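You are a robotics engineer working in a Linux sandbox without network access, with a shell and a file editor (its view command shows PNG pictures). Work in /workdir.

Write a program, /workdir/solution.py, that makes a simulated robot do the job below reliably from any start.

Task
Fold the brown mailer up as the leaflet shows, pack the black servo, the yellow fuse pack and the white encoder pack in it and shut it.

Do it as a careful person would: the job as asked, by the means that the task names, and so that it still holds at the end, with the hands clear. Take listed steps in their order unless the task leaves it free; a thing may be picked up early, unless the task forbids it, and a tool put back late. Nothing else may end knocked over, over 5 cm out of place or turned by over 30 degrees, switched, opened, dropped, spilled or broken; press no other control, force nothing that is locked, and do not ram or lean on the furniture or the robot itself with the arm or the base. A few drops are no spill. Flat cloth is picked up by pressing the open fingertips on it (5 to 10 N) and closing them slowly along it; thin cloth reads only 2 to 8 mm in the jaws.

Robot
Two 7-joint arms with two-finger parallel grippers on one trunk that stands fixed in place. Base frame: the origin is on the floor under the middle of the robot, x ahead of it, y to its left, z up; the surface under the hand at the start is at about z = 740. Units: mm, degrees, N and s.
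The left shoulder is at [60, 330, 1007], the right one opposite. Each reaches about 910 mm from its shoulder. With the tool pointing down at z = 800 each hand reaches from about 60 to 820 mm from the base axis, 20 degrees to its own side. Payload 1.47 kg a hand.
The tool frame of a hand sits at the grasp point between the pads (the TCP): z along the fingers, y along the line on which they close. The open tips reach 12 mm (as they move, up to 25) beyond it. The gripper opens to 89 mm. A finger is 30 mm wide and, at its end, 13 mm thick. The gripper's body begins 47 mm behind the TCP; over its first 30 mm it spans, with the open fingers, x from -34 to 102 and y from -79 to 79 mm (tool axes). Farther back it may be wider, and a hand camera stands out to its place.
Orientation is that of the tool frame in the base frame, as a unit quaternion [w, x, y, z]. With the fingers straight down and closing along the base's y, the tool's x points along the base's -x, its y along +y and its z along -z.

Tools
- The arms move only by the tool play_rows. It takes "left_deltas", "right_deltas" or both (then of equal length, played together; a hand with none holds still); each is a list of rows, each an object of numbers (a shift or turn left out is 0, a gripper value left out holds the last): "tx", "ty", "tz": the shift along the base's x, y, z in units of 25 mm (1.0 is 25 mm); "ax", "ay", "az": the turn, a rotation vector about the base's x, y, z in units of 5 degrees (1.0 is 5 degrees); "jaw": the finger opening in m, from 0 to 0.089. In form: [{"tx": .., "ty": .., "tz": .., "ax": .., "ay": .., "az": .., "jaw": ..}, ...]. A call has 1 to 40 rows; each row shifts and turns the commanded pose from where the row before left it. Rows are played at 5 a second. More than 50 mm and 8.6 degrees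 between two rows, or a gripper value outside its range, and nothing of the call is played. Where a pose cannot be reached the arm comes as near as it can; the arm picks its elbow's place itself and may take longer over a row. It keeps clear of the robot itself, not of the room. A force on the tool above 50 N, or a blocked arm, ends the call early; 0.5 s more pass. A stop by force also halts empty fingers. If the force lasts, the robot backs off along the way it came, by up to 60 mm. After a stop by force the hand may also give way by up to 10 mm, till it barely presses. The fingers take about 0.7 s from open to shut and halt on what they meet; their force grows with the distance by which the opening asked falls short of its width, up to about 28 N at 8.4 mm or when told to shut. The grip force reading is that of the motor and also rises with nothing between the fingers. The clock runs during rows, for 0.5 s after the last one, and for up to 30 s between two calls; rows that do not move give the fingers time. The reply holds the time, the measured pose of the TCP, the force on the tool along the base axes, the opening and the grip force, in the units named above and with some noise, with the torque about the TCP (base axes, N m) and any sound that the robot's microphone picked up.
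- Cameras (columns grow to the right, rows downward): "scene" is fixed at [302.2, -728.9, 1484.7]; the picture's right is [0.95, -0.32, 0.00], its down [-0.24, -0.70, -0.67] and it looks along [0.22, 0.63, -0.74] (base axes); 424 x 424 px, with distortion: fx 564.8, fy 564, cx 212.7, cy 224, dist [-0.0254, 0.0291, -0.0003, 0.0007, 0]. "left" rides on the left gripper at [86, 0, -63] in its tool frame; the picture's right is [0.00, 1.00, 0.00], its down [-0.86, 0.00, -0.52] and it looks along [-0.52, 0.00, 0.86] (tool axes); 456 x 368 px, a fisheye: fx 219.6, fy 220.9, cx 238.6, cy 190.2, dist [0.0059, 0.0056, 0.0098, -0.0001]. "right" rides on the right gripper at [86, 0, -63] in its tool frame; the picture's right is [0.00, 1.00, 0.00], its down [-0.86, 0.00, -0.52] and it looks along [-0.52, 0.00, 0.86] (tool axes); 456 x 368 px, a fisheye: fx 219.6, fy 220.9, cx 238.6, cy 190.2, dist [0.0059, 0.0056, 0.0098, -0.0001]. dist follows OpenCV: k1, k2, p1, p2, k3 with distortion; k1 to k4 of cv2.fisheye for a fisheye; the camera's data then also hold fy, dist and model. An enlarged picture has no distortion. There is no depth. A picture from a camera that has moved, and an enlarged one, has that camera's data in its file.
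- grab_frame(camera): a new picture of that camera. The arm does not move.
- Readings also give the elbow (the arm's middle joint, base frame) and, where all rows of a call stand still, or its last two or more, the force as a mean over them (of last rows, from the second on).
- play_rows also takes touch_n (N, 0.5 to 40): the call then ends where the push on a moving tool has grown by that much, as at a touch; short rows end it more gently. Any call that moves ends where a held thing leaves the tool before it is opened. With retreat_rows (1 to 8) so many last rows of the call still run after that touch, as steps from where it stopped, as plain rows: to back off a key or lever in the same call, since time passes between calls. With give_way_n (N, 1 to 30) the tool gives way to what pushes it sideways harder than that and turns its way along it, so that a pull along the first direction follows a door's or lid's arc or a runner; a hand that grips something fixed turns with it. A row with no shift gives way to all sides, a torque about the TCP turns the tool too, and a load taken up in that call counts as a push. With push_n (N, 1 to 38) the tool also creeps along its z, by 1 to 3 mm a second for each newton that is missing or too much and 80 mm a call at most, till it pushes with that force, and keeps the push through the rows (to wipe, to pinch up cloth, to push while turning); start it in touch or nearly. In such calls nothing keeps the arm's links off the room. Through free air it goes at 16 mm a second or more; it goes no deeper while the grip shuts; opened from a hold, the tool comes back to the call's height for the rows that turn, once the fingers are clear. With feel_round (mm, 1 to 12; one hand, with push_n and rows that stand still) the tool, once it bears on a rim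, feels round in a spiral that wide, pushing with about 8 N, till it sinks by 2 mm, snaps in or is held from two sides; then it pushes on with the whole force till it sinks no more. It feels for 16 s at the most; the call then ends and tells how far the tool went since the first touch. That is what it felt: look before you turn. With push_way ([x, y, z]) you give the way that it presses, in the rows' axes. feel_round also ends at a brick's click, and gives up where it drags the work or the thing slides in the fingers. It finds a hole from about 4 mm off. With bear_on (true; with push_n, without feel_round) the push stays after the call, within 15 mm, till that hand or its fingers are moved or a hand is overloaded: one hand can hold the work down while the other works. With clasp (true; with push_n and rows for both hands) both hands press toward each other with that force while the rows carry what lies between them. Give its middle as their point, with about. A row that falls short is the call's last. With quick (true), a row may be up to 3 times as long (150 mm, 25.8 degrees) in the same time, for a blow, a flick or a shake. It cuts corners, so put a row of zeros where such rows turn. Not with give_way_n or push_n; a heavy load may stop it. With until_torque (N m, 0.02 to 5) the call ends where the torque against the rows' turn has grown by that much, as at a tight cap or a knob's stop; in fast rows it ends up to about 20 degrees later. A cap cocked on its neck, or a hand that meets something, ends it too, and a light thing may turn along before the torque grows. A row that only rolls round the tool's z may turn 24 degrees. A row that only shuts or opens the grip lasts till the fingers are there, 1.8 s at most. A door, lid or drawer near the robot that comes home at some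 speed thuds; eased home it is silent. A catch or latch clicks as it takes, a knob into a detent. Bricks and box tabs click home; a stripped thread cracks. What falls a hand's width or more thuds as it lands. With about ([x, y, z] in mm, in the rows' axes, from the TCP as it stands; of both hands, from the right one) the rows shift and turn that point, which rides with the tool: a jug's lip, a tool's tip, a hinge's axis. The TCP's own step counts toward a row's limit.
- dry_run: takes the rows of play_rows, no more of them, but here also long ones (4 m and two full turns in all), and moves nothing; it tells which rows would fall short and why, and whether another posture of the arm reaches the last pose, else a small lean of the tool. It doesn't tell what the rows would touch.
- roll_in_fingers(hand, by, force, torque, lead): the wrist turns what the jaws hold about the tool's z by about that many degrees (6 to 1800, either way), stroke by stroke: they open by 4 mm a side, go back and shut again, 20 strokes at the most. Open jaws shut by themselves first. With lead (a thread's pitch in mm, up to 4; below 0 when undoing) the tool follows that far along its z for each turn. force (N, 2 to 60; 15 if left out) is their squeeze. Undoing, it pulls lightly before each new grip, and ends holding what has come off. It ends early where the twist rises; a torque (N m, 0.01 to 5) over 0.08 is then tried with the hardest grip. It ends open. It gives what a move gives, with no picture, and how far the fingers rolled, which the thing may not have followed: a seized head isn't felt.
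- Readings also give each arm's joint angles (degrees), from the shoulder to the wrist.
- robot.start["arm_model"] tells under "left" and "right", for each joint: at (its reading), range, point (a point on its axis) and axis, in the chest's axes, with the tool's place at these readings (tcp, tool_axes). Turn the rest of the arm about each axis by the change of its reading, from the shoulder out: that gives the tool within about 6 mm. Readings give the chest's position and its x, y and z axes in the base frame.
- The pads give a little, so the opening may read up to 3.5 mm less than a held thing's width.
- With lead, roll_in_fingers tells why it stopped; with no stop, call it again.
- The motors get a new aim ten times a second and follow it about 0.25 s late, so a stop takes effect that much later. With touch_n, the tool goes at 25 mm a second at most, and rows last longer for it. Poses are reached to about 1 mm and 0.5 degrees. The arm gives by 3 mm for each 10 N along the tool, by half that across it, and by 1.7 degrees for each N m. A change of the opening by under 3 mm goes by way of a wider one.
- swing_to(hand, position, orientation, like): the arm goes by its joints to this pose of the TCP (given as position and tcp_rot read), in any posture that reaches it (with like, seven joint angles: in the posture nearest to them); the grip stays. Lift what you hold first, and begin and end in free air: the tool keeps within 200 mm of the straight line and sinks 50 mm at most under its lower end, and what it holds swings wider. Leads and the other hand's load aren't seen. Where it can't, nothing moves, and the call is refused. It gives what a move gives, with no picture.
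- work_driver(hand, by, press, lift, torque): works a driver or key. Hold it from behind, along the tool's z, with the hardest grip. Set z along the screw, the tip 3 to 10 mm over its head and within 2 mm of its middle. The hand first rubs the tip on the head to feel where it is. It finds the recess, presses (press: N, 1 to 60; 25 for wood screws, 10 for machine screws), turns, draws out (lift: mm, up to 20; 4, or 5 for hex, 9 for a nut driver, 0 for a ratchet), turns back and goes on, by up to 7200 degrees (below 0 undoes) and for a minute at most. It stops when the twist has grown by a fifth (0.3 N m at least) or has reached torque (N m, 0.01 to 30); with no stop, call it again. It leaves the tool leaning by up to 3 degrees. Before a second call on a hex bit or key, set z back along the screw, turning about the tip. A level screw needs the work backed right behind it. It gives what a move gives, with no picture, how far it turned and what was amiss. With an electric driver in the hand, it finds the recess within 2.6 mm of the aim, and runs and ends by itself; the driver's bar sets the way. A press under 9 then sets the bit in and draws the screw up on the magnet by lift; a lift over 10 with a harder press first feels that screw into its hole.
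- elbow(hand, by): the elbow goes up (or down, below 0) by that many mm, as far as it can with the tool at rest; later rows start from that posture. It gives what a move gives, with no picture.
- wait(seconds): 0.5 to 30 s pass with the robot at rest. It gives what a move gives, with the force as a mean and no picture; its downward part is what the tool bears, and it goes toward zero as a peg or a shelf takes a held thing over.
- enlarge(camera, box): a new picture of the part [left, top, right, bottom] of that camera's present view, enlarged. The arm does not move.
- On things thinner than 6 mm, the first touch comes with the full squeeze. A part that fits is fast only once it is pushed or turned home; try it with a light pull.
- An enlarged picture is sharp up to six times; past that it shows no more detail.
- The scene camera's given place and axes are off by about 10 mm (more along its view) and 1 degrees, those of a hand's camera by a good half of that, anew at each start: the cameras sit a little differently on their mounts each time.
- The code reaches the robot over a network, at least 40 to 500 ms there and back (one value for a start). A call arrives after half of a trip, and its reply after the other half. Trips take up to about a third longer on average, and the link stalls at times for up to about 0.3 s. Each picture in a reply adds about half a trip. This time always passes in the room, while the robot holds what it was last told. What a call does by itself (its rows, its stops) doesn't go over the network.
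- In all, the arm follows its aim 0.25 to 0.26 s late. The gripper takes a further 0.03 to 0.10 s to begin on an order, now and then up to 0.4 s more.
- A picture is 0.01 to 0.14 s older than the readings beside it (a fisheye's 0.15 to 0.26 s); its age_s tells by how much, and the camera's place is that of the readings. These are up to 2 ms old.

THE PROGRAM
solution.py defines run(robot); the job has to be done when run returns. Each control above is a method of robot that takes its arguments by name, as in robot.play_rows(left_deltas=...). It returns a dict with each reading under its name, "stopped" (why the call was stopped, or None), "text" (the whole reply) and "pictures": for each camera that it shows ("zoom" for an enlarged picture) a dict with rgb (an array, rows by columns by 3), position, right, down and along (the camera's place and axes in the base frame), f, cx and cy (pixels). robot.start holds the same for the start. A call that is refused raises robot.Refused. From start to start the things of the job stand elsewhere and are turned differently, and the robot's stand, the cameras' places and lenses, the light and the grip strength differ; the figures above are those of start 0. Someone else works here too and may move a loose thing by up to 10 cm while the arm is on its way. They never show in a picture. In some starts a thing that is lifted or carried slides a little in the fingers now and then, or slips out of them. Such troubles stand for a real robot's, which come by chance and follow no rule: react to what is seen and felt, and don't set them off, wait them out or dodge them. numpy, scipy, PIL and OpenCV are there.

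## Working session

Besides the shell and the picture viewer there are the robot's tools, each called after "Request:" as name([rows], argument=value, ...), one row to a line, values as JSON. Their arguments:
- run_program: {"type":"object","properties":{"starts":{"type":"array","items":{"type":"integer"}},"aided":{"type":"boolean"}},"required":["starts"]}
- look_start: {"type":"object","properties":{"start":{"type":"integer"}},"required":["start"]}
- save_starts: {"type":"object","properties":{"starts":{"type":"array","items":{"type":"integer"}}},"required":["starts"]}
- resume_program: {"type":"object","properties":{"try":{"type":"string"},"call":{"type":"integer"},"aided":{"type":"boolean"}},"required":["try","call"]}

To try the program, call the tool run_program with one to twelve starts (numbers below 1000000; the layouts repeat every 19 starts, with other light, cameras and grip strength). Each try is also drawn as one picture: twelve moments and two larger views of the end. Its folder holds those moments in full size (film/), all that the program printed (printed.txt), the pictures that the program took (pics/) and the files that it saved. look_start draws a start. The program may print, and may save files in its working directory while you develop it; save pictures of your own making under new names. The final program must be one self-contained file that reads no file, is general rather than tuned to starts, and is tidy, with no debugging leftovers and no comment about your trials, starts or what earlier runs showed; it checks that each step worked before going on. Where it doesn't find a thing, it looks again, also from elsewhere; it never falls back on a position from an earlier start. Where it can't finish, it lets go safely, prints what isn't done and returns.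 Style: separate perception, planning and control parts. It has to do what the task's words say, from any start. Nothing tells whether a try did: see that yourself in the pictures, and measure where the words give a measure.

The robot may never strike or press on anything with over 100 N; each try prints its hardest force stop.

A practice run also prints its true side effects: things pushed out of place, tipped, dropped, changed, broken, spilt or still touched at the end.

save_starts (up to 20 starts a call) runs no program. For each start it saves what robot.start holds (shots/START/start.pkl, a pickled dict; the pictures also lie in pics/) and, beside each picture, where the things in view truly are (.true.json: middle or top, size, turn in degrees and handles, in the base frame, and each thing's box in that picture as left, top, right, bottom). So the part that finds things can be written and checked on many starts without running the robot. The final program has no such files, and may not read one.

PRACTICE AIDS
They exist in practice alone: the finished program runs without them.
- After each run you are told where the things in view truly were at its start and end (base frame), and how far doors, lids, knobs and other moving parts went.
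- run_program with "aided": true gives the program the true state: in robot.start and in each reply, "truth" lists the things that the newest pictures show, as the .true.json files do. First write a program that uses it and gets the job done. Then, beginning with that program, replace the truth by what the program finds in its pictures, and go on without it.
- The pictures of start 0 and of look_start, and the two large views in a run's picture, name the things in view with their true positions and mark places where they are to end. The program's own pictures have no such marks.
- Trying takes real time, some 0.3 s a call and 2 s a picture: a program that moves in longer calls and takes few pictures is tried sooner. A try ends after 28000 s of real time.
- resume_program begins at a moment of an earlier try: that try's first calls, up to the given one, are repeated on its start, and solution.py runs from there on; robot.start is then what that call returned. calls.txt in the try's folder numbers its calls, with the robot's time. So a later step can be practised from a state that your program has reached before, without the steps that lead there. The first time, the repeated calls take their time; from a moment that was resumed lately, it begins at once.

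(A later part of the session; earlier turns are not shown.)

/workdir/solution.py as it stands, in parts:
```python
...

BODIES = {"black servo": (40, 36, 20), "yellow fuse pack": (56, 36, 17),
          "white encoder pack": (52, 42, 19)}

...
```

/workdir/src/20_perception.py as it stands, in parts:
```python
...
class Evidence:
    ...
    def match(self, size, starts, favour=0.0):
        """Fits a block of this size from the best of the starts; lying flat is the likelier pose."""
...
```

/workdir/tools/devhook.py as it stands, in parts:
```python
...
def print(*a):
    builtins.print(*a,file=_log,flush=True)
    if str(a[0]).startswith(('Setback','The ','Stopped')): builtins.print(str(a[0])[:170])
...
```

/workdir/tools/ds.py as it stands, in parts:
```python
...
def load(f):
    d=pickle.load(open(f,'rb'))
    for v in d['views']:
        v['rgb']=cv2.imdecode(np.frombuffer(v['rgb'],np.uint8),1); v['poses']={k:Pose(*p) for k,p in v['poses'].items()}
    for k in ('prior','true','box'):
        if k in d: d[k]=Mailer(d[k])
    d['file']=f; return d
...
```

```bash
cd /workdir; cp old/solution_064.py solution.py; for s in 11 3 14 26 40 42; do echo "=== $s"; grep 'black servo\|fuse pack\|encoder pack\|Setback\|^The\|Stopped' runs/066_start$s/log.txt | grep -v '^  v[345] ' | sed 's/black servo/B/; s/yellow fuse pack/Y/; s/white encoder pack/W/; s/\.0//g' | cut -c1-140; done
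```

```text
=== 11
  v6 B ([371, 220, 93], (40, 36, 20)) err [ 1.  5. -4.] tilt 0
  v7 B ([368, 217, 99], (40, 36, 20)) err [-2.  2.  2.] tilt 0
  v8 Y ([467, 247, 24], (56, 36, 17)) err [-2.  1. -1.] tilt 0
  v9 Y ([467, 246, 23], (56, 36, 17)) err [-2.  0. -2.] tilt 0
  v10 W ([476, -315, 16], (52, 42, 19)) err [-3.  2. -2.] tilt 0
  v11 W ([477, -317, 16], (52, 42, 19)) err [-2.  0. -2.] tilt 0
## pack the B t645
  v36 B ([555, 322, 73], (40, 20, 36)) err [-2.  3. -2.] tilt 90
  v37 B ([555, 318, 76], (40, 20, 36)) err [-2. -1.  1.] tilt 90
    held B 20 lean 8 head 73
    held B 20 lean 8 head 0
   packed B True [[2036, 1140], [4, 0], [0, 0]] (array([  7., -36.,  23.]), 180, 90)
## pack the Y t688
  v40 Y ([649, 218, 76], (36, 17, 56)) err [ -1.   3. -90.] tilt 90
  v41 Y ([652, 213, 76], (36, 17, 56)) err [  2.  -2. -90.] tilt 90
    held Y 35.9 lean 15 head 166
    held Y 35.9 lean 15 head -2
   packed Y True [[2116, 1528], [1932, 1384], [0, 0]] (array([27., 36., 31.]), -102, 90)
## pack the W t728
  v44 W ([559, -299, 102], (42, 19, 52)) err [-2.  1.  2.] tilt 90
  v45 W None [561, -300, 766]
Setback while trying to pack the W: the white encoder pack is no longer where it was seen
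  v47 W ([558, -298, 104], (42, 19, 52)) err [-3.  2.  4.] tilt 90
  v48 W None [561, -300, 766]
Setback while trying to pack the W: the white encoder pack is no longer where it was seen
  v50 W ([558, -298, 104], (42, 19, 52)) err [-3.  2.  4.] tilt 90
  v51 W None [561, -300, 766]
Setback while trying to pack the W: the white encoder pack is no longer where it was seen
  v53 W ([558, -298, 106], (42, 19, 52)) err [-3.  2.  6.] tilt 90
  v54 W None [561, -300, 766]
Setback while trying to pack the W: the white encoder pack is no longer where it was seen
Stopped: couldn't pack the W. Not done: pack the white encoder pack; fold the left lid wing in; fold the right lid wing in; bend the tuck fl
=== 3
  v6 B ([432, 193, 81], (40, 36, 20)) err [1. 1. 2.] tilt 0
  v7 B ([431, 190, 81], (40, 36, 20)) err [ 0. -2.  2.] tilt 0
  v8 Y ([532, 250, 113], (56, 36, 17)) err [-1.  2.  1.] tilt 0
  v9 Y ([531, 250, 113], (56, 36, 17)) err [-2.  2.  1.] tilt 0
  v10 W ([469, -479, 12], (52, 42, 19)) err [-3.  1.  0.] tilt 0
  v11 W ([471, -481, 10], (52, 42, 19)) err [-1. -1. -2.] tilt 0
## pack the B t720
  v37 B ([646, 269, 76], (36, 20, 40)) err [ 1.  5. -1.] tilt 90
  v38 B ([645, 266, 76], (36, 20, 40)) err [ 0.  2. -1.] tilt 90
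    held B 19.9 lean 8 head 76
    held B 19.9 lean 8 head 0
   packed B True [[1764, 1048], [0, 0], [0, 0]] (array([ -1., -43.,  27.]), 176, 90)
## pack the Y t766
  v41 Y ([592, 314, 100], (56, 36, 17)) err [-1.  1.  2.] tilt 0
  v42 Y ([592, 313, 100], (56, 36, 17)) err [-1.  0.  2.] tilt 0
  v43 Y ([591, 314, 99], (56, 36, 17)) err [-2.  1.  1.] tilt 0
    held Y 55.9 lean 15 head 10
    held Y 55.9 lean 15 head -2
   packed Y True [[1876, 1684], [1804, 1540], [0, 0]] (array([29., 28., 11.]), -91, 0)
## pack the W t813
  v46 W ([561, -317, 104], (42, 19, 52)) err [-3.  1. 78.] tilt 90
  v47 W None [564, -318, 766]
Setback while trying to pack the W: the white encoder pack is no longer where it was seen
  v49 W ([561, -317, 104], (42, 19, 52)) err [-3.  1. 78.] tilt 90
  v50 W None [564, -318, 766]
Setback while trying to pack the W: the white encoder pack is no longer where it was seen
  v52 W ([561, -317, 104], (42, 19, 52)) err [-3.  1. 78.] tilt 90
  v53 W None [564, -318, 766]
Setback while trying to pack the W: the white encoder pack is no longer where it was seen
  v55 W ([560, -317, 104], (42, 19, 52)) err [-4.  1. 78.] tilt 90
  v56 W None [564, -318, 766]
Setback while trying to pack the W: the white encoder pack is no longer where it was seen
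Stopped: couldn't pack the W. Not done: pack the white encoder pack; fold the left lid wing in; fold the right lid wing in; bend the tuck fl
=== 14
  v6 B ([417, 162, 1], (40, 36, 20)) err [ 1.  4. -0.] tilt 0
  v7 B ([416, 161, 1], (40, 36, 20)) err [-0.  3. -0.] tilt 0
  v8 Y ([336, 174, 57], (56, 36, 17)) err [ 1.  0. -2.] tilt 0
  v9 Y ([336, 173, 58], (56, 36, 17)) err [ 1. -1. -0.] tilt 0
  v10 W ([440, -419, 98], (52, 42, 19)) err [ 2.  1. -1.] tilt 0
  v11 W ([441, -419, 99], (52, 42, 19)) err [3. 1. 0.] tilt 0
The attempt to raise the front wall didn't take.
The attempt to roll the right side in didn't take.
The attempt to roll the right side in didn't take.
The attempt to roll the right side in didn't take.
The attempt to roll the right side in didn't take.
Stopped: couldn't roll the right side in. Not done: roll the right side in; pack the B; pack the Y; pack the W; fold the left lid wing in; f
=== 26
  v6 B ([536, 226, 80], (40, 36, 20)) err [-4.  3. -2.] tilt 0
  v7 B ([542, 222, 82], (40, 36, 20)) err [ 2. -1.  0.] tilt 0
  v8 Y ([662, 224, 165], (56, 36, 17)) err [ 0.  2. -3.] tilt 0
The trial could not reach Y
  v9 W ([507, -342, 84], (52, 42, 19)) err [-0. -2.  0.] tilt 0
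  v10 W ([508, -341, 86], (52, 42, 19)) err [ 1. -1.  2.] tilt 0
## pack the B t633
  v33 B ([587, 301, 72], (40, 20, 36)) err [-2.  2. -2.] tilt 90
  v34 B ([587, 297, 74], (40, 20, 36)) err [-2. -2.  0.] tilt 90
    held B 20 lean 8 head 72
    held B 20 lean 8 head 3
   packed B True [[1828, 1172], [0, 0], [0, 0]] (array([  7., -37.,  23.]), -178, 90)
## pack the Y t680
  v37 Y ([662, 223, 167], (56, 36, 17)) err [ 0.  1. -1.] tilt 0
  v38 Y ([662, 221, 168], (56, 36, 17)) err [ 0. -1.  0.] tilt 0
    held Y 56 lean 15 head 77
    held Y 56 lean 15 head 1
   packed Y True [[1992, 1512], [1644, 1700], [0, 0]] (array([32., 33., 11.]), 92, 0)
## pack the W t720
  v41 W ([606, -320, 102], (42, 19, 52)) err [-1. -2. -6.] tilt 90
  v42 W None [607, -318, 766]
Setback while trying to pack the W: the white encoder pack is no longer where it was seen
  v44 W ([606, -318, 105], (42, 19, 52)) err [-1. -0. -3.] tilt 90
  v45 W None [607, -318, 766]
Setback while trying to pack the W: the white encoder pack is no longer where it was seen
  v47 W ([606, -318, 106], (42, 19, 52)) err [-1. -0. -2.] tilt 90
  v48 W None [607, -318, 766]
Setback while trying to pack the W: the white encoder pack is no longer where it was seen
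  v50 W ([606, -318, 106], (42, 19, 52)) err [-1. -0. -2.] tilt 90
  v51 W None [607, -318, 766]
Setback while trying to pack the W: the white encoder pack is no longer where it was seen
Stopped: couldn't pack the W. Not done: pack the white encoder pack; fold the left lid wing in; fold the right lid wing in; bend the tuck fl
=== 40
  v6 B ([634, 319, 92], (40, 36, 20)) err [ 4. -0.  2.] tilt 0
  v7 B ([633, 319, 88], (40, 36, 20)) err [ 3. -0. -2.] tilt 0
  v8 Y ([549, 303, 38], (56, 36, 17)) err [ 1.  1. -0.] tilt 0
  v9 Y ([549, 303, 38], (56, 36, 17)) err [1. 1. 0.] tilt 0
  v10 W ([507, -306, 91], (52, 42, 19)) err [ 2.  0. -0.] tilt 0
  v11 W ([505, -306, 91], (52, 42, 19)) err [ 0.  0. -0.] tilt 0
Setback while trying to crease the back wall: stopped in row 10 (left hand): the force on the tool passed its limit at 50 N (the readings ar
Setback while trying to fold the left ears in: stopped in row 5 (left hand): the force on the tool passed its limit at 50 N (the readings ar
## pack the B t691
  v38 B ([665, 309, 78], (40, 20, 36)) err [2. 5. 1.] tilt 90
  v39 B ([664, 309, 78], (40, 20, 36)) err [1. 5. 1.] tilt 90
    held B 20 lean 8 head 78
    held B 20 lean 8 head 1
   packed B True [[1836, 1156], [0, 0], [0, 0]] (array([ -3., -41.,  27.]), 178, 90)
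## pack the Y t740
  v42 Y ([567, 298, 74], (56, 17, 36)) err [ 1.  0. -1.] tilt 90
  v43 Y ([568, 298, 74], (56, 17, 36)) err [ 2. -0. -1.] tilt 90
    held Y 55.8 lean 15 head 164
    held Y 55.8 lean 15 head -1
   packed Y True [[2044, 1516], [2192, 2048], [0, 0]] (array([29., 26., 21.]), -90, 90)
## pack the W t784
  v46 W ([563, -298, 105], (52, 19, 42)) err [1. 0. 0.] tilt 90
  v47 W None [562, -298, 761]
Setback while trying to pack the W: the white encoder pack is no longer where it was seen
  v49 W ([563, -298, 105], (52, 19, 42)) err [1. 0. 0.] tilt 90
  v50 W None [562, -298, 761]
Setback while trying to pack the W: the white encoder pack is no longer where it was seen
  v52 W ([563, -297, 105], (52, 19, 42)) err [1. 1. 0.] tilt 90
  v53 W None [562, -298, 761]
Setback while trying to pack the W: the white encoder pack is no longer where it was seen
  v55 W ([563, -297, 105], (52, 19, 42)) err [1. 1. 0.] tilt 90
  v56 W None [562, -298, 761]
Setback while trying to pack the W: the white encoder pack is no longer where it was seen
Stopped: couldn't pack the W. Not done: pack the white encoder pack; fold the left lid wing in; fold the right lid wing in; bend the tuck fl
=== 42
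  v6 B ([548, 268, 50], (40, 36, 20)) err [-0. -3. -2.] tilt 0
  v7 B ([552, 268, 50], (40, 36, 20)) err [ 4. -3. -2.] tilt 0
  v8 Y ([459, 299, 174], (56, 36, 17)) err [0. 1. 0.] tilt 0
  v9 Y ([458, 297, 175], (56, 36, 17)) err [-1. -1.  1.] tilt 0
  v10 W ([555, -302, 58], (52, 42, 19)) err [-0.  0. -1.] tilt 0
  v11 W ([555, -302, 58], (52, 42, 19)) err [-0. -0. -1.] tilt 0
The attempt to roll the right side in didn't take.
## pack the B t788
  v40 B ([629, 242, 50], (40, 36, 20)) err [ 1. -1. -1.] tilt 0
  v41 B ([629, 241, 52], (40, 36, 20)) err [ 1. -2.  1.] tilt 0
    held B 40.5 lean 8 head 50
    held B 40.5 lean 8 head -4
   packed B True [[1488, 940], [0, 0], [992, 0]] (array([  2., -35.,  13.]), -5, 0)
## pack the Y t828
  v44 Y ([546, 357, 74], (56, 17, 36)) err [-1. -1. -2.] tilt 90
  v45 Y ([549, 357, 76], (56, 17, 36)) err [ 2. -1.  1.] tilt 90
    held Y 56.3 lean 15 head 164
Setback while trying to pack the Y: stopped in row 30 (left hand): the held thing left the tool; the commanded pose is now the measured one
   packed Y False [[1440, 1928], [0, 0], [932, 0]] (array([ 11., 260.,  18.]), 116, 90)
  v49 Y ([503, 241, 116], (56, 17, 36)) err [-1.  0. -0.] tilt 90
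  v50 Y ([503, 241, 115], (56, 17, 36)) err [-1.  0. -1.] tilt 90
  v51 Y ([503, 241, 115], (56, 17, 36)) err [-1. -0. -1.] tilt 90
    held Y 56 lean 15 head 25
    held Y 56 lean 15 head -6
   packed Y True [[1740, 1484], [2288, 1848], [836, 0]] (array([28., 27., 21.]), 85, 90)
## pack the W t935
  v54 W ([565, -317, 104], (52, 19, 42)) err [ 0.  1. -1.] tilt 90
  v55 W None [565, -318, 761]
Setback while trying to pack the W: the white encoder pack is no longer where it was seen
  v57 W ([565, -318, 104], (52, 19, 42)) err [ 0.  0. -1.] tilt 90
  v58 W None [565, -318, 761]
Setback while trying to pack the W: the white encoder pack is no longer where it was seen
  v60 W ([565, -318, 106], (52, 19, 42)) err [0. 0. 1.] tilt 90
  v61 W None [565, -318, 761]
Setback while trying to pack the W: the white encoder pack is no longer where it was seen
  v63 W ([565, -318, 105], (52, 19, 42)) err [-0.  0.  0.] tilt 90
  v64 W None [565, -318, 761]
Setback while trying to pack the W: the white encoder pack is no longer where it was seen
Stopped: couldn't pack the W. Not done: pack the white encoder pack; fold the left lid wing in; fold the right lid wing in; bend the tuck fl
```

```bash
cd /workdir; grep -v '^   Q' runs/066_start14/log.txt | sed -n '/raise the front/,$p' | cut -c1-230 | head -70
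```

```text
## raise the front wall t296
  v17 t306 ag0.94 (382.2,-38.4,0.1) r=1 bw=31 | err [2.6 1.5 0.1] 
   ! t341 ['stopped in row 3 (right hand): the held thing left the tool; the commanded pose is now the measured one'] 
  v18 t344 ag0.90 (382.4,-38.5,-0.1) Lfe=-12 Rfe=-12 bw=28 fw=66 | err [1.2 0.9 0.1] Lfe+4 Rfe+4 fw-22
The attempt to raise the front wall didn't take.
   swing right [7, -18, -4, 134, -1, 65, 4] [5, -18, -2, 133, -1, 65, -146] 4.0s
  v19 t354 ag0.94 (381.8,-38.4,-0.1) Lfe=-12 Rfe=-12 bw=27 fw=83 | err [0.7 1.  0.1] Lfe+4 Rfe+4 fw-5
## raise the back wall t354
   swing right [8, -18, -5, 133, -1, 65, -162] [-2, -18, 4, 133, 1, 65, 92] 5.9s
   swing left [36, -20, -29, 133, -11, 66, -153] [-3, -18, 6, 133, 2, 65, 90] 5.8s
  v20 t374 ag0.92 (381.9,-37.7,-0.2) Lfe=-12 Rfe=-12 bw=27 fw=84 | err [0.8 1.7 0.1] Lfe+4 Rfe+4
  v21 t390 ag0.88 (450.0,-22.0,-0.1) Lfe=-12 Rfe=-12 bw=27 fw=87 | err [ 0.8  0.7 -0. ] Lfe+4
   ! t424 ['stopped in row 3 (left hand): the held thing left the tool; the commanded pose is now the measured one'] 
   swing right [-5, -18, 8, 132, 3, 65, 92] [-2, -18, 5, 133, 2, 65, 92] 1.2s
  v22 t429 ag0.92 (450.2,-21.9,-0.2) Lfe=-12 Rfe=-12 bw=71 fw=86 | err [1.4 0.6 0.1] Lfe+4
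## fold the right ears in t429
   swing right [-2, -18, 5, 133, 2, 65, 92] [4, -18, -1, 133, 0, 65, -95] 4.7s
  v23 t439 ag0.89 (449.7,-21.8,-0.3) Lfe=-12 Rfe=-12 bw=71 fw=86 | err [1.1 0.8 0. ] Lfe+4
   swing right [6, -18, -3, 133, -1, 65, -95] [5, -18, -2, 133, 0, 65, -86] 1.2s
  v24 t453 ag0.84 (472.2,-19.8,0.1) Lfe=-12 Rfe=-12 bw=67 fw=87 | err [0.7 0.2 0.2] Lfe+4 Rfe+4
   swing right [-56, -31, 50, 133, 25, 70, -141] [1, -18, 2, 133, 0, 65, -96] 2.2s
  v25 t501 ag0.88 (471.5,-19.7,0.0) Lfe=-12 Rfe=93 Rbe=95 bw=59 fw=88 | err [1.  0.3 0.1] Lfe+4
## fold the left ears in t501
   swing right [3, -18, 0, 133, 0, 65, -96] [-2, -18, 5, 133, 2, 65, 91] 4.7s
   swing left [4, -18, -1, 133, 0, 64, 92] [4, -18, 0, 133, 0, 65, -96] 4.7s
  v26 t520 ag0.95 (470.8,-19.7,0.1) Lfe=-12 Rfe=93 Rbe=95 bw=58 fw=88 | err [0.4 0.2 0.3] 
  v27 t528 ag0.95 (470.7,-19.0,0.4) Lfe=-12 Rfe=93 Rbe=95 bw=59 fw=88 | err [0.6 0.7 0. ] Lfe+4
   swing left [71, -36, -57, 131, -31, 74, -92] [6, -18, -2, 133, -1, 65, -95] 2.3s
  v28 t580 ag0.98 (471.1,-19.4,0.4) Lfe=92 Lbe=92 Rfe=93 Rbe=95 bw=57 fw=88 | err [1.2 0.3 0. ] 
## roll the left side in t580
   swing right [-3, -18, 5, 132, 2, 65, 90] [9, -18, -6, 133, -2, 65, -72] 4.3s
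   swing left [8, -18, -4, 133, -2, 65, -94] [10, -18, -6, 133, -2, 65, -110] 1.4s
  v29 t595 ag0.93 (471.7,-19.1,0.4) Lfe=92 Lbe=92 Rfe=93 Rbe=95 bw=57 fw=88 | err [1.6 0.6 0. ] 
  v30 t604 ag0.86 (470.8,-18.7,0.6) Lfe=92 Lbe=92 Rfe=93 Rbe=95 bw=88 fw=87 | err [2.3 1.  0.4] lid-4
   ! t630 ['stopped in row 3 (left hand): the held thing left the tool; the commanded pose is now the measured one'] 
   ! t645 ['heard: click, click'] 
  v31 t651 ag0.95 (470.9,-19.3,0.9) Lfe=90 Lbe=90 Rfe=93 Rbe=95 bw=87 fw=88 Low=90 Lwt=84 Liw=96 | err [0.8 0.3 0.2] 
## roll the right side in t651
   swing left [13, -18, -9, 133, -3, 64, -160] [5, -18, -2, 133, -1, 65, -84] 2.6s
  v32 t660 ag0.98 (470.6,-18.9,0.6) Lfe=90 Lbe=90 Rfe=93 Rbe=95 bw=87 fw=88 Low=90 Lwt=84 Liw=96 | err [0.9 0.6 0.1] 
  v33 t667 ag0.95 (467.1,-19.3,0.4) Lfe=90 Lbe=90 Rfe=93 Rbe=95 bw=88 fw=87 Low=90 Lwt=84 Liw=96 | err [ 1.8  0.2 -0.2] 
   ! t690 ['stopped in row 4 (right hand): the held thing left the tool; the commanded pose is now the measured one'] 
  v34 t713 ag0.93 (467.3,-18.7,0.5) Lfe=90 Lbe=90 Rfe=90 Rbe=90 bw=87 fw=87 Low=90 Lwt=84 Liw=96 Row=90 Rwt=84 Riw=96 | err [0.8 0.4 0.2] 
The attempt to roll the right side in didn't take.
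   swing left [4, -18, -1, 133, 0, 65, -86] [4, -18, -1, 133, 0, 65, -147] 2.1s
  v35 t721 ag0.97 (466.8,-18.5,0.8) Lfe=90 Lbe=90 Rfe=90 Rbe=90 bw=87 fw=87 Low=90 Lwt=84 Liw=96 Row=90 Rwt=84 Riw=96 | err [0.7 0.7 0.3] 
   swing left [9, -18, -5, 133, -2, 65, -161] [4, -17, -1, 133, 0, 65, -84] 2.5s
  v36 t730 ag0.98 (466.8,-18.4,0.4) Lfe=90 Lbe=90 Rfe=90 Rbe=90 bw=87 fw=88 Low=90 Lwt=84 Liw=96 Row=90 Rwt=84 Riw=96 | err [ 0.6  0.8 -0.1] 
  v37 t736 ag0.96 (462.5,-17.5,0.5) Lfe=90 Lbe=90 Rfe=90 Rbe=90 bw=88 fw=87 Low=90 Lwt=84 Liw=96 Row=90 Rwt=84 Riw=96 | err [0.7 0.5 0.4] 
  v38 t766 ag0.96 (462.5,-17.8,0.4) Lfe=90 Lbe=90 Rfe=90 Rbe=90 bw=87 fw=87 Low=90 Lwt=84 Liw=96 Row=90 Rwt=84 Riw=96 | err [0.7 0.5 0.3] Riw+4
The attempt to roll the right side in didn't take.
   swing left [4, -18, -1, 133, 0, 65, -86] [6, -18, -3, 133, -1, 65, -146] 2.2s
  v39 t774 ag0.97 (462.1,-17.7,0.7) Lfe=90 Lbe=90 Rfe=90 Rbe=90 bw=87 fw=87 Low=90 Lwt=84 Liw=96 Row=90 Rwt=84 Riw=96 | err [0.5 0.6 0.4] Riw+4
   swing left [8, -18, -4, 133, -2, 65, -161] [5, -18, -1, 133, -1, 65, -84] 2.5s
  v40 t782 ag0.98 (463.5,-17.7,0.3) Lfe=90 Lbe=90 Rfe=90 Rbe=90 bw=87 fw=87 Low=90 Lwt=84 Liw=96 Row=90 Rwt=84 Riw=96 | err [1.9 0.6 0.1] Riw+4
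  v41 t789 ag0.84 (462.4,-16.9,0.8) Lfe=90 Lbe=90 Rfe=90 Rbe=90 bw=89 fw=86 Low=90 Lwt=84 Liw=96 Row=90 Rwt=84 Riw=96 | err [1.1 0.4 0.7] Riw+4
  v42 t819 ag0.95 (461.1,-16.7,0.6) Lfe=90 Lbe=90 Rfe=90 Rbe=90 bw=87 fw=87 Low=90 Lwt=84 Liw=96 Row=90 Rwt=84 Riw=96 | err [1.  0.6 0.3] Rwt-4 Riw+4
The attempt to roll the right side in didn't take.
   swing left [4, -18, -1, 133, 0, 65, -86] [4, -18, -2, 133, 0, 65, -147] 2.2s
  v43 t827 ag0.97 (460.8,-16.5,0.8) Lfe=90 Lbe=90 Rfe=90 Rbe=90 bw=87 fw=87 Low=90 Lwt=84 Liw=96 Row=90 Rwt=84 Riw=96 | err [1.  0.8 0.4] Rwt-4 Riw+4
   swing left [9, -18, -5, 133, -2, 65, -161] [6, -18, -2, 133, -1, 65, -84] 2.6s
  v44 t836 ag0.98 (460.9,-16.7,0.5) Lfe=90 Lbe=90 Rfe=90 Rbe=90 bw=87 fw=87 Low=90 Lwt=84 Liw=96 Row=90 Rwt=84 Riw=96 | err [1.1 0.7 0.1] Rwt-4 Riw+4
  v45 t843 ag0.87 (460.4,-16.1,0.8) Lfe=90 Lbe=90 Rfe=90 Rbe=90 bw=88 fw=87 Low=90 Lwt=84 Liw=96 Row=90 Rwt=84 Riw=96 | err [0.7 0.5 0.5] Rwt-4 Riw+4
  v46 t872 ag0.93 (460.4,-15.7,0.5) Lfe=90 Lbe=90 Rfe=90 Rbe=90 bw=87 fw=87 Low=90 Lwt=84 Liw=96 Row=90 Rwt=84 Riw=96 | err [0.8 0.6 0.2] Rwt-5 Riw+5
The attempt to roll the right side in didn't take.
Stopped: couldn't roll the right side in. Not done: roll the right side in; pack the black servo; pack the yellow fuse pack; pack the white encoder pack; fold the left lid wing in; fold the right lid wing in; bend the tuck flap; s
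```

```bash
cd /workdir; sed -n '/crease the back/,/roll the left/p' runs/066_start40/log.txt | cut -c1-260; echo; grep -v '^   Q' runs/066_start42/log.txt | sed -n '/roll the left/,/pack the black/p' | cut -c1-230
```

```text
## crease the back wall t218
  v12 t221 ag0.97 (370.4,72.2,-5.1)  | err [0.6 0.7 0.3] 
   ! t231 ['stopped in row 10 (left hand): the force on the tool passed its limit at 50 N (the readings are from after the stop); the commanded pose is now the measured one'] 
Setback while trying to crease the back wall: stopped in row 10 (left hand): the force on the tool passed its limit at 50 N (the readings are from after the stop); the commanded pose is now the measured one
  v13 t237 ag0.96 (378.4,28.0,-2.0) fw=19 | err [0.4 1.4 0.3] fw+19
  v14 t240 ag0.97 (378.5,27.4,-1.9) fw=19 | err [0.5 0.8 0.3] 
  v15 t253 ag0.98 (381.4,-41.5,0.5) fw=18 | err [0.3 1.  0.2] fw+18
   swing right [1, -18, 2, 133, 1, 65, -150] [1, -18, 2, 133, 1, 65, 1] 3.8s
  v16 t263 ag0.94 (381.2,-41.3,0.4) fw=18 | err [-0.1  1.2  0.1] 
   ! t276 [] [[-0.0, 1.0, -1.0], [-1.0, -1.0, 24.0]]
  v17 t294 ag0.77 (383.1,-40.6,0.5) fw=22 bw=24 r=1 | err [0.9 1.4 0.1] fw+20 bw-7
   Q l 10:45 -33:21 5:56 136:160 -74:3 20:71 -154:-50 r 0:20 -27:23 1:23 124:152 -9:19 22:71 -156:15
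## raise the front wall t294
  v18 t301 ag0.76 (383.3,-41.0,0.4) fw=26 bw=23 r=1 | err [1.5 1.  0.1] fw+25 bw-9
   ! t332 ['stopped in row 2 (right hand): the held thing left the tool; the commanded pose is now the measured one'] 
  v19 t335 ag0.90 (383.9,-39.7,-0.0) Lfe=-12 Rfe=-12 fw=97 bw=28 | err [ 0.1  1.3 -0. ] Lfe-6 Rfe-6 fw+13
   Q l 15:54 -31:14 -5:41 140:159 -110:-7 5:49 -126:-27 r 13:21 12:22 13:15 120:125 1:18 41:57 13:33
## raise the back wall t335
   swing right [5, -17, -2, 133, -1, 65, 3] [-2, -18, 5, 133, 2, 65, 92] 2.5s
   swing left [40, -22, -33, 132, -13, 67, -152] [1, -18, 2, 133, 1, 65, 94] 5.6s
  v20 t351 ag0.73 (384.2,-38.0,-0.0) Lfe=-12 Rfe=-12 fw=91 bw=29 | err [0.4 3.1 0. ] Lfe-6 Rfe-6 fw+8
  v21 t370 ag0.82 (455.4,-20.4,0.1) Lfe=-12 Rfe=-12 fw=86 bw=29 | err [1.2 2.  0.2] Lfe-6
   ! t397 ['stopped in row 3 (left hand): the held thing left the tool; the commanded pose is now the measured one'] 
   swing right [-6, -18, 8, 133, 3, 64, 91] [-2, -18, 5, 133, 2, 65, 92] 0.9s
  v22 t401 ag0.86 (455.2,-20.4,-0.1) Lfe=-12 Rfe=-12 fw=86 bw=72 | err [1.6 2.1 0.1] Lfe-6
   Q l 0:54 -26:14 -33:24 132:150 -13:57 12:67 -151:98 r -5:4 -18:51 -1:18 77:150 0:70 49:64 3:91
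## fold the right ears in t401
   swing right [-2, -18, 5, 133, 2, 65, 92] [4, -18, -1, 133, 0, 65, -95] 4.4s
  v23 t410 ag0.85 (454.6,-22.1,-0.2) Lfe=-12 Rfe=-12 fw=85 bw=72 | err [1.1 0.3 0.1] Lfe-6
  v24 t416 ag0.85 (458.7,-22.8,-0.6) Lfe=-12 Rfe=-12 fw=89 bw=69 | err [ 1.6  0.2 -0.2] Lfe-6 Rfe-6
   swing right [-120, 28, 130, 131, -23, 70, -99] [3, -18, 0, 133, 0, 65, -95] 3.4s
  v25 t462 ag0.87 (458.0,-22.5,-0.3) Lfe=-12 Rfe=94 Rbe=95 fw=85 bw=58 | err [ 0.6 -0.1 -0. ] Lfe-6
   Q l 11:24 -6:11 3:18 139:148 29:51 13:42 80:92 r -119:24 -17:33 -11:140 122:166 -22:71 -45:69 -152:91
## fold the left ears in t462
   swing right [5, -18, -2, 133, 0, 64, -95] [-2, -18, 4, 133, 2, 65, 91] 4.5s
   swing left [2, -17, 1, 132, 1, 65, 92] [4, -18, -1, 133, 0, 65, -96] 4.5s
  v26 t478 ag0.83 (458.1,-21.2,-0.2) Lfe=-12 Rfe=94 Rbe=95 fw=84 bw=58 | err [0.5 1.2 0.1] 
  v27 t485 ag0.86 (457.8,-22.2,-0.4) Lfe=-12 Rfe=94 Rbe=95 fw=89 bw=58 | err [0.3 1.2 0.1] Lfe-6
   ! t490 ['stopped in row 5 (left hand): the force on the tool passed its limit at 50 N (the readings are from after the stop); the commanded pose is now the measured one'] 
Setback while trying to fold the left ears in: stopped in row 5 (left hand): the force on the tool passed its limit at 50 N (the readings are from after the stop); the commanded pose is now the measured one
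   swing left [24, -18, -19, 132, -7, 65, -93] [6, -18, -3, 133, -1, 65, -146] 1.9s
   swing right [-1, -17, 3, 132, 1, 65, 92] [6, -18, -3, 133, -1, 65, -146] 5.5s
  v28 t509 ag0.96 (458.3,-22.5,-0.0) Lfe=-12 Rfe=94 Rbe=95 fw=95 bw=71 | err [1.  1.5 0.4] Lfe-6 fw+11
   swing right [8, -17, -5, 132, -2, 66, -162] [-1, -18, 4, 133, 1, 65, 93] 5.7s
   swing left [8, -17, -5, 132, -2, 65, -162] [3, -18, 0, 133, 0, 65, -96] 2.1s
  v29 t524 ag0.85 (457.4,-23.5,-0.3) Lfe=-12 Rfe=94 Rbe=95 fw=87 bw=71 | err [-0.1  0.3  0.2] Lbe-7
  v30 t530 ag0.79 (459.8,-22.7,0.2) Lfe=-12 Rfe=94 Rbe=95 fw=89 bw=68 | err [0.2 1.1 0. ] Lfe-6 Lbe-7 Rbe+4
   swing left [91, 67, -119, 127, 54, 97, -166] [4, -18, -1, 133, 0, 65, -95] 3.2s
  v31 t575 ag0.92 (460.3,-23.9,0.0) Lfe=91 Lbe=90 Rfe=94 Rbe=95 fw=84 bw=60 | err [0.8 0.5 0.2] Rbe+4
   Q l 1:132 -27:94 -118:12 120:158 -6:145 30:96 -175:92 r -1:21 -27:7 -4:18 132:151 -1:57 14:71 -161:92
## roll the left side in t575

## roll the left side in t592
   swing right [2, -18, 1, 133, 0, 65, 96] [8, -18, -5, 133, -2, 65, -69] 4.2s
  v30 t603 ag0.91 (480.6,-19.0,-3.5) Lfe=94 Lbe=91 Rfe=94 Rbe=95 bw=59 fw=85 | err [-0.9 -0.7  0. ] 
  v31 t611 ag0.95 (474.2,-18.7,-3.9) Lfe=94 Lbe=91 Rfe=94 Rbe=95 bw=87 fw=84 | err [-0.8 -0.6 -0.3] 
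   ! t637 ['stopped in row 3 (left hand): the held thing left the tool; the commanded pose is now the measured one'] 
   ! t652 ['heard: click, click'] 
  v32 t658 ag0.94 (475.5,-18.4,-3.5) Lfe=90 Lbe=90 Rfe=94 Rbe=95 bw=87 fw=85 Low=90 Lwt=84 Liw=96 | err [-1.  -0.2 -0.1] 
## roll the right side in t658
   swing left [2, -18, 0, 133, 0, 65, -163] [6, -18, -3, 133, -1, 65, -88] 2.5s
  v33 t667 ag0.96 (478.2,-17.8,-3.8) Lfe=90 Lbe=90 Rfe=94 Rbe=95 bw=88 fw=83 Low=90 Lwt=84 Liw=96 | err [ 1.9  0.3 -0.2] 
  v34 t674 ag0.97 (477.0,-17.3,-4.5) Lfe=90 Lbe=90 Rfe=94 Rbe=95 bw=88 fw=83 Low=90 Lwt=84 Liw=96 | err [ 0.9 -0.4 -0.4] 
  v35 t719 ag0.95 (478.0,-19.7,-4.2) Lfe=90 Lbe=90 Rfe=90 Rbe=90 bw=87 fw=83 Low=90 Lwt=84 Liw=96 | err [-0.5  0.2  0. ] 
The attempt to roll the right side in didn't take.
   swing left [5, -18, -2, 133, -1, 65, -90] [4, -18, -1, 133, 0, 65, -147] 2.1s
  v36 t727 ag0.98 (477.2,-20.3,-4.0) Lfe=90 Lbe=90 Rfe=90 Rbe=90 bw=86 fw=84 Low=90 Lwt=84 Liw=96 | err [-0.8 -0.4  0.1] 
   swing left [8, -18, -5, 133, -2, 65, -162] [5, -18, -2, 133, -1, 65, -88] 2.5s
  v37 t736 ag0.96 (479.7,-19.5,-4.4) Lfe=90 Lbe=90 Rfe=90 Rbe=90 bw=87 fw=83 Low=90 Lwt=84 Liw=96 | err [ 1.6  0.4 -0.3] 
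  v38 t742 ag0.97 (476.1,-19.3,-4.8) Lfe=90 Lbe=90 Rfe=90 Rbe=90 bw=88 fw=82 Low=90 Lwt=84 Liw=96 | err [ 1.1 -0.3 -0.4] 
   ! t782 ['heard: click, click'] 
  v39 t788 ag0.95 (475.3,-17.5,-4.4) Lfe=90 Lbe=90 Rfe=90 Rbe=90 bw=86 fw=84 Low=90 Lwt=84 Liw=96 Row=90 Rwt=84 Riw=96 | err [-0.   0.7  0.1] 
## pack the black servo t788
```

```bash
cd /workdir; python3 - <<'E'
import glob,re
from collections import Counter
C=Counter()
for f in sorted(glob.glob('runs/0[4-6]*/log.txt')):
    s=open(f).read()
    for m in re.finditer(r'## roll the (left|right) side in[^\n]*\n(.*?)(?=\n## |\Z)',s,re.S):
        body=m.group(2); h=re.findall(r"heard: ([^']*)",body); n=sum(x.count('click') for x in h)
        tries=body.count("didn't take")+body.count('Setback')
        trial='trial' in body
        C[(n,tuple(h),tries>0,trial)]+=1
        if n!=2 or tries and not trial: print(f[5:-8],m.group(1),h,tries,trial)
for k,v in sorted(C.items(),key=lambda kv:-kv[1]): print(v,k)
E
grep -h heard runs/0[56]*/log.txt | sed 's/.*heard/heard/' | cut -c1-60 | sort | uniq -c | sort -rn | head
```

```text
058_start26 left [] 4 False
058_start35 left [] 4 False
059_start26 left ['thud, thud'] 4 True
059_start35 left [] 4 True
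059_start38 left [] 4 True
059_start40 left ['thud'] 4 True
059_start42 left ['thud, thud'] 4 True
059_start45 left ['thud'] 4 True
060_start26 left [] 4 True
060_start35 left [] 4 True
060_start38 left [] 4 True
060_start40 right [] 4 True
066_start14 right [] 4 False
066_start42 right ['click, click'] 1 False
142 (2, ('click, click',), False, False)
8 (2, ('click, click',), True, True)
6 (0, (), True, True)
3 (0, (), True, False)
2 (0, ('thud, thud',), True, True)
2 (0, ('thud',), True, True)
1 (2, ('click, click',), True, False)
    151 heard: click, click'] 
      2 heard: thud, thud'] 
      2 heard: thud'] 
      1 heard: thud', 'stopped in row 30 (left hand): the held thing
      1 heard: thud', 'stopped in row 10 (left hand): the held thing
```

```bash
cd /workdir; python3 - <<'E'
import glob,pickle
def show(run,lo,hi,side):
    print(run)
    for f in sorted(glob.glob(f'runs/{run}/v*_track.pkl')):
        k=int(f.split('/v')[-1][:3])
        if lo<=k<=hi:
            T=pickle.load(open(f,'rb'))['T']; 
            print('  ',k,[(n[13:].split(' ',1)[1],T[n]['now'],T[n]['centre'][2]) for n in ('brown mailer %s %s'%(side,p) for p in('outer wall','wall top','inner wall','front ear','back ear')) if n in T])
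show('066_start14',31,46,'right'); show('066_start14',31,35,'left')
E
for r in 060_start40:right 060_start26:left 060_start38:left; do echo == $r; grep -v '^   Q\|swing' runs/${r%:*}/log.txt | sed -n "/roll the ${r#*:}/,\$p" | sed 's/Lfe.*Rbe=[0-9]*//' | cut -c1-150 | head -14; done; sed -n '/roll the right/,+12p' runs/066_start14/log.txt | grep '  Q'; awk '$2>660 && $2<716' runs/066_start14/calls.txt | tr '\n' ';';  awk '$2>600 && $2<652' runs/066_start14/calls.txt | tr '\n' ';'
```

```text
066_start14
   31 [('back ear', 92.8, 773.0)]
   32 [('wall top', 0.5, 742.0), ('inner wall', 0.0, 743.0)]
   33 [('inner wall', 0.0, 743.0)]
   34 [('outer wall', 89.5, 773.0), ('wall top', 85.4, 805.0), ('inner wall', 93.9, 774.0), ('front ear', 89.5, 773.0), ('back ear', 89.5, 773.0)]
   35 [('outer wall', 89.5, 773.0), ('wall top', 85.4, 805.0), ('inner wall', 93.9, 774.0), ('front ear', 89.5, 773.0)]
   36 [('outer wall', 89.5, 773.0), ('wall top', 85.4, 805.0), ('inner wall', 93.9, 774.0), ('front ear', 89.5, 773.0), ('back ear', 89.5, 773.0)]
   37 [('outer wall', 89.5, 773.0), ('wall top', 85.4, 805.0), ('inner wall', 93.9, 774.0), ('front ear', 89.5, 773.0), ('back ear', 89.5, 773.0)]
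   38 [('outer wall', 89.5, 773.0), ('wall top', 87.5, 805.0), ('inner wall', 91.9, 774.0), ('front ear', 89.5, 773.0), ('back ear', 89.5, 773.0)]
   39 [('outer wall', 89.5, 773.0), ('wall top', 87.5, 805.0), ('inner wall', 91.9, 774.0), ('front ear', 89.5, 773.0)]
   40 [('outer wall', 89.5, 773.0), ('wall top', 87.5, 805.0), ('inner wall', 91.9, 774.0), ('front ear', 89.5, 773.0), ('back ear', 89.5, 773.0)]
   41 [('outer wall', 89.5, 774.0), ('wall top', 87.5, 805.0), ('inner wall', 91.9, 774.0), ('front ear', 89.5, 773.0), ('back ear', 89.5, 774.0)]
   42 [('outer wall', 89.5, 773.0), ('wall top', 88.1, 805.0), ('inner wall', 91.3, 774.0), ('front ear', 89.5, 773.0), ('back ear', 89.5, 773.0)]
   43 [('outer wall', 89.5, 773.0), ('wall top', 88.1, 805.0), ('inner wall', 91.3, 774.0), ('front ear', 89.5, 773.0)]
   44 [('outer wall', 89.5, 773.0), ('wall top', 88.1, 805.0), ('inner wall', 91.3, 774.0), ('front ear', 89.5, 773.0), ('back ear', 89.5, 773.0)]
   45 [('outer wall', 89.5, 773.0), ('wall top', 88.1, 805.0), ('inner wall', 91.3, 774.0), ('front ear', 89.5, 773.0), ('back ear', 89.5, 773.0)]
   46 [('outer wall', 89.5, 773.0), ('wall top', 88.6, 805.0), ('inner wall', 90.8, 774.0), ('front ear', 89.5, 773.0), ('back ear', 89.5, 773.0)]
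066_start14
   31 [('outer wall', 89.6, 773.0), ('wall top', 82.3, 805.0), ('inner wall', 97.0, 774.0), ('front ear', 89.5, 773.0), ('back ear', 89.5, 773.0)]
   32 [('outer wall', 89.6, 773.0), ('wall top', 82.3, 805.0), ('inner wall', 97.0, 774.0), ('front ear', 89.5, 773.0), ('back ear', 89.5, 773.0)]
   33 [('outer wall', 89.6, 773.0), ('wall top', 82.3, 805.0), ('inner wall', 97.0, 775.0), ('front ear', 89.5, 773.0), ('back ear', 89.5, 774.0)]
   34 [('wall top', 82.3, 805.0)]
   35 [('outer wall', 89.6, 773.0), ('wall top', 82.3, 805.0), ('front ear', 89.5, 773.0)]
== 060_start40:right
## roll the right side in t462
  v28 t472 ag0.89 (369.1,13.7,1.9)  bw=88 fw=84 Low=90 Lwt=84 Liw=96 | err [ 1.1  1.5 -0. ] 
  v29 t478 ag0.92 (369.1,13.3,1.2)  bw=89 fw=84 Low=90 Lwt=84 Liw=96 | err [ 3.3  0.3 -0.7] Rbe+4
The trial failure of the side right 2
   ! t498 ['stopped in row 4 (right hand): the held thing left the tool; the commanded pose is now the measured one'] 
   ! t501 ['stopped in row 3 (right hand): the held thing left the tool; the commanded pose is now the measured one'] 
  v30 t511 ag0.86 (368.2,16.1,2.4)  bw=88 fw=85 Low=90 Lwt=84 Liw=96 Row=90 Rwt=84 Riw=96 | err [0.6 1.1 0.2] Rwt+4 Riw-4
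The attempt to roll the right side in didn't take.
  v31 t518 ag0.97 (368.5,16.4,2.7)  bw=88 fw=87 Low=90 Lwt=84 Liw=96 Row=90 Rwt=84 Riw=96 | err [1.1 1.3 0.5] Rwt+4
  v32 t525 ag0.88 (368.3,16.8,2.6)  bw=87 fw=86 Low=90 Lwt=84 Liw=96 Row=90 Rwt=84 Riw=96 | err [0.9 1.7 0.4] Rwt+4 Riw-4
  v33 t531 ag0.89 (366.5,15.9,2.7)  bw=89 fw=86 Low=90 Lwt=84 Liw=96 Row=90 Rwt=84 Riw=96 | err [0.6 1.3 0.5] Rwt+4
  v34 t554 ag0.85 (366.8,16.8,2.8)  bw=88 fw=86 Low=90 Lwt=84 Liw=96 Row=90 Rwt=84 Riw=96 | err [0.8 1.4 0.5] 
The attempt to roll the right side in didn't take.
  v35 t561 ag0.98 (367.1,16.6,2.9)  bw=88 fw=87 Low=90 Lwt=84 Liw=96 Row=90 Rwt=84 Riw=96 | err [1.3 1.1 0.5] 
== 060_start26:left
## roll the left side in t450
   ! t461 ['right hand out of reach, approached as far as the arm can: row 8 (row 8: the arm is stretched; short by 33.0 mm and 5.0 degrees)'] 
  v27 t461 ag0.95 (532.5,-19.8,-0.4)  bw=57 fw=87 | err [-0.2 -0.6  0. ] Rbe+5
  v28 t470 ag0.83 (530.8,-18.3,-0.4)  bw=88 fw=86 | err [ 1.5 -0.8  0.1] Rbe+5
The trial failure of the side left 0
  v29 t505 ag0.70 (491.5,13.9,1.7)  bw=83 fw=86 Low=90 Lwt=84 Liw=96 | err [37.3 38.2  2.3] bw+12 Low+41 Lwt+54 Liw+97
The attempt to roll the left side in didn't take.
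  v30 t515 ag0.64 (455.1,-19.7,1.5)  bw=69 fw=86 Low=48 Lwt=52 Liw=46 | err [-0.3 -0.7  0.4] Rbe+5 Lwt+20 Liw+47
  v31 t525 ag0.86 (455.5,-18.0,1.5)  bw=69 fw=86 Low=48 Lwt=52 Liw=46 | err [-0.3  1.2  0.4] Rbe+5 Lwt+20 Liw+47
  v32 t532 ag0.60 (454.0,-19.2,2.0)  bw=87 fw=87 Low=48 Lwt=52 Liw=46 | err [-1.1  1.3  0.6] Rbe+5 Lwt+20 Liw+47
   ! t543 [] [[-4.0, 5.0, 40.0], [0.0, -5.0, 6.0]]
   ! t545 ['stopped in row 3 (left hand): the force on the tool passed its limit at 57 N (the readings are from after the stop); the commanded pose is
Setback while trying to roll the left side in: stopped in row 3 (left hand): the force on the tool passed its limit at 57 N (the readings are from aft
  v33 t565 ag0.77 (455.9,-29.5,-1.6)  bw=71 fw=87 Low=48 Lwt=52 Liw=46 | err [-1.2 -1.5  0.5] Rbe+5 Lwt+13 Liw+46
== 060_start38:left
## roll the left side in t512
  v30 t526 ag0.95 (472.9,-19.6,0.8)  bw=61 fw=87 | err [1.5 0.8 0.3] 
  v31 t535 ag0.88 (468.7,-19.6,1.5)  bw=87 fw=87 | err [2.1 1.5 0.6] 
The trial failure of the side left 1
   ! t557 ['stopped in row 4 (left hand): the held thing left the tool; the commanded pose is now the measured one'] 
  v32 t577 LOST (392.9,-30.0,0.5)  bw=72 fw=86 Low=46 Lwt=32 tuck=1 lid=1
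Setback while trying to roll the left side in: the mailer isn't to be made out
  v33 t592 ag0.73 (389.5,-6.7,-1.4)  bw=64 fw=87 Low=48 Lwt=52 Liw=46 | err [0.  0.3 0.4] Low+9 Lwt+17 Liw+45
  v34 t605 ag0.81 (390.0,-6.0,-1.3)  bw=64 fw=88 Low=48 Lwt=52 Liw=46 | err [0.5 0.9 0.5] Low+9 Lwt+17 Liw+45
  v35 t613 ag0.67 (387.9,2.1,-1.9)  bw=88 fw=87 Low=48 Lwt=52 Liw=46 | err [ 2.   9.4 -0.3] Low+9 Lwt+17 Liw+45
   ! t625 [] [[1.0, 23.0, 28.0], [-1.0, -10.0, 9.0]]
   ! t627 [] [[-5.0, 26.0, 27.0], [2.0, -11.0, 17.0]]
   ! t628 [] [[-3.0, 23.0, 18.0], [2.0, -12.0, 18.0]]
  v36 t648 LOST (310.0,-6.4,-3.1)  bw=72 fw=79 Low=42 Lwt=39 Liw=-6 lid=1
   Q l 3:18 -27:14 -8:8 115:135 -3:68 50:72 -161:-83 r -20:11 -30:18 -8:51 116:146 -38:51 22:72 -164:-111
270 660.3 s grab_frame;271 660.9 s grab_frame;272 663.5 s play_rows;273 665.3 s play_rows;274 666.9 s play_rows;275 667.2 s grab_frame;276 667.7 s grab_frame;277 670.1 s play_rows;278 671.9 s play_rows;279 674.0 s play_rows;280 675.6 s play_rows;281 680.0 s play_rows;282 681.9 s play_rows;283 685.7 s play_rows;284 687.3 s play_rows;285 688.8 s play_rows;286 690.3 s play_rows;287 691.8 s play_rows;288 693.2 s play_rows;289 694.4 s play_rows;290 696.0 s play_rows;291 698.0 s play_rows;292 699.4 s play_rows;293 701.2 s play_rows;294 703.1 s play_rows;295 706.5 s play_rows;296 708.0 s play_rows;297 709.6 s play_rows;298 711.2 s play_rows;299 712.9 s play_rows;300 713.2 s grab_frame;301 713.8 s grab_frame;238 600.6 s play_rows;239 604.0 s play_rows;240 604.4 s grab_frame;241 604.8 s grab_frame;242 607.2 s play_rows;243 609.1 s play_rows;244 611.4 s play_rows;245 613.0 s play_rows;246 617.4 s play_rows;247 619.2 s play_rows;248 623.1 s play_rows;249 624.7 s play_rows;250 626.1 s play_rows;251 628.0 s play_rows;252 629.7 s play_rows;253 630.9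 s play_rows;254 632.1 s play_rows;255 633.8 s play_rows;256 636.2 s play_rows;257 637.8 s play_rows;258 639.7 s play_rows;259 641.5 s play_rows;260 645.0 s play_rows;261 646.4 s play_rows;262 648.0 s play_rows;263 649.5 s play_rows;264 651.1 s play_rows;265 651.4 s grab_frame;266 651.9 s grab_frame;
```

```bash
cd /workdir; python3 - <<'E'
import glob,re,pickle
for f in sorted(glob.glob('runs/0[56]*/log.txt')):
    s=open(f).read()
    for m in re.finditer(r'The trial failure of the side (left|right) 2\n(.*?)(?=\n## |\Z)',s,re.S):
        print(f,m.group(1))
        for l in m.group(2).split('\n'):
            if 'heard' in l or l.startswith(('The','Setb')): print('    ',l[:90])
            k=re.match(r'  v(\d+) t',l)
            if k:
                T=pickle.load(open(f[:-7]+'v%03d_track.pkl'%int(k.group(1)),'rb'))['T']
                print('    ',k.group(1),[(T[n]['now'],T[n]['centre'][2]) for n in ('brown mailer %s %s'%(m.group(1),p) for p in('outer wall','wall top','inner wall')) if n in T])
E
python3 - <<'E'
import glob,re,pickle,numpy as np
A=[]
for f in sorted(glob.glob('/workdir/runs/0[56]*/log.txt')):
    s=open(f).read()
    for m in re.finditer(r'## roll the (left|right) side in.*?heard: click, click[^\n]*\n(?:   [^\n]*\n)*  v(\d+) t',s,re.S):
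        try: T=pickle.load(open(f[:-7]+'v%03d_track.pkl'%int(m.group(2)),'rb'))['T']
        except Exception: continue
        n=['brown mailer %s %s'%(m.group(1),p) for p in('outer wall','wall top','inner wall')]
        if all(k in T for k in n): A.append([T[k]['now'] for k in n])
A=np.array(A); print(len(A),np.percentile(A,[0,5,50,95,100],axis=0).round(1))
E
```

```text
runs/060_start30/log.txt left
     30 [(89.6, 773.0), (80.1, 805.0), (99.1, 775.0)]
     The attempt to roll the left side in didn't take.
     31 [(89.6, 773.0), (80.1, 805.0), (99.1, 775.0)]
     32 [(89.6, 773.0), (80.1, 805.0), (99.1, 775.0)]
        ! t584 ['heard: click, click'] 
     33 [(89.6, 773.0), (80.3, 805.0), (98.9, 775.0)]
     34 [(89.6, 773.0), (82.3, 805.0), (97.0, 774.0)]
     The attempt to roll the left side in didn't take.
     35 [(89.6, 773.0), (82.3, 805.0), (97.0, 774.0)]
     36 [(89.6, 773.0), (82.3, 805.0), (97.0, 774.0)]
     37 [(89.6, 773.0), (82.3, 805.0), (97.0, 774.0)]
     38 [(89.5, 773.0), (84.9, 805.0), (94.4, 774.0)]
     The attempt to roll the left side in didn't take.
     39 [(89.5, 773.0), (84.9, 805.0), (94.4, 774.0)]
     40 [(89.5, 773.0), (84.9, 805.0), (94.4, 774.0)]
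     41 [(89.5, 774.0), (84.9, 805.0), (94.4, 774.0)]
     42 [(89.5, 773.0), (85.8, 805.0), (93.6, 774.0)]
     The attempt to roll the left side in didn't take.
runs/060_start40/log.txt right
     30 [(89.6, 773.0), (79.9, 805.0), (99.4, 775.0)]
     The attempt to roll the right side in didn't take.
     31 [(89.6, 773.0), (79.9, 805.0)]
     32 [(89.6, 773.0), (79.9, 805.0), (99.4, 775.0)]
     33 [(89.6, 773.0), (80.3, 805.0), (98.9, 775.0)]
     34 [(89.5, 773.0), (85.2, 805.0), (94.2, 774.0)]
     The attempt to roll the right side in didn't take.
     35 [(89.5, 773.0), (85.2, 805.0)]
     36 [(89.5, 773.0), (85.2, 805.0), (94.2, 774.0)]
     37 [(89.5, 774.0), (85.2, 806.0), (94.2, 775.0)]
     38 [(89.5, 773.0), (85.6, 805.0), (93.7, 774.0)]
     The attempt to roll the right side in didn't take.
     39 [(89.5, 773.0), (85.6, 805.0), (93.7, 774.0)]
     40 [(89.5, 773.0), (85.6, 805.0), (93.7, 774.0)]
     41 [(89.5, 773.0), (85.6, 805.0), (93.7, 774.0)]
     42 [(89.5, 773.0), (87.9, 805.0), (91.5, 774.0)]
     The attempt to roll the right side in didn't take.
runs/060_start42/log.txt left
     26 [(89.6, 773.0), (79.5, 805.0), (99.7, 775.0)]
     The attempt to roll the left side in didn't take.
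     27 [(89.6, 773.0), (79.5, 805.0), (99.7, 775.0)]
     28 [(89.6, 773.0), (79.5, 805.0), (99.7, 775.0)]
     29 [(89.6, 773.0), (80.1, 805.0), (99.1, 775.0)]
        ! t518 ['heard: click, click'] 
     30 [(89.5, 773.0), (84.7, 805.0), (94.6, 774.0)]
runs/060_start42/log.txt right
     33 [(89.6, 773.0), (78.8, 805.0), (100.4, 775.0)]
     The attempt to roll the right side in didn't take.
     34 [(89.6, 773.0), (78.8, 805.0), (100.4, 775.0)]
     35 [(89.6, 773.0), (78.8, 805.0), (100.4, 775.0)]
     36 [(89.6, 773.0), (79.4, 805.0), (99.9, 775.0)]
        ! t624 ['heard: click, click'] 
     37 [(89.5, 773.0), (84.1, 805.0), (95.2, 774.0)]
151 [[89.5 80.3 91.7]
 [89.5 80.7 92.8]
 [89.6 83.8 95.5]
 [89.6 86.6 98.6]
 [89.6 87.6 98.9]]
```

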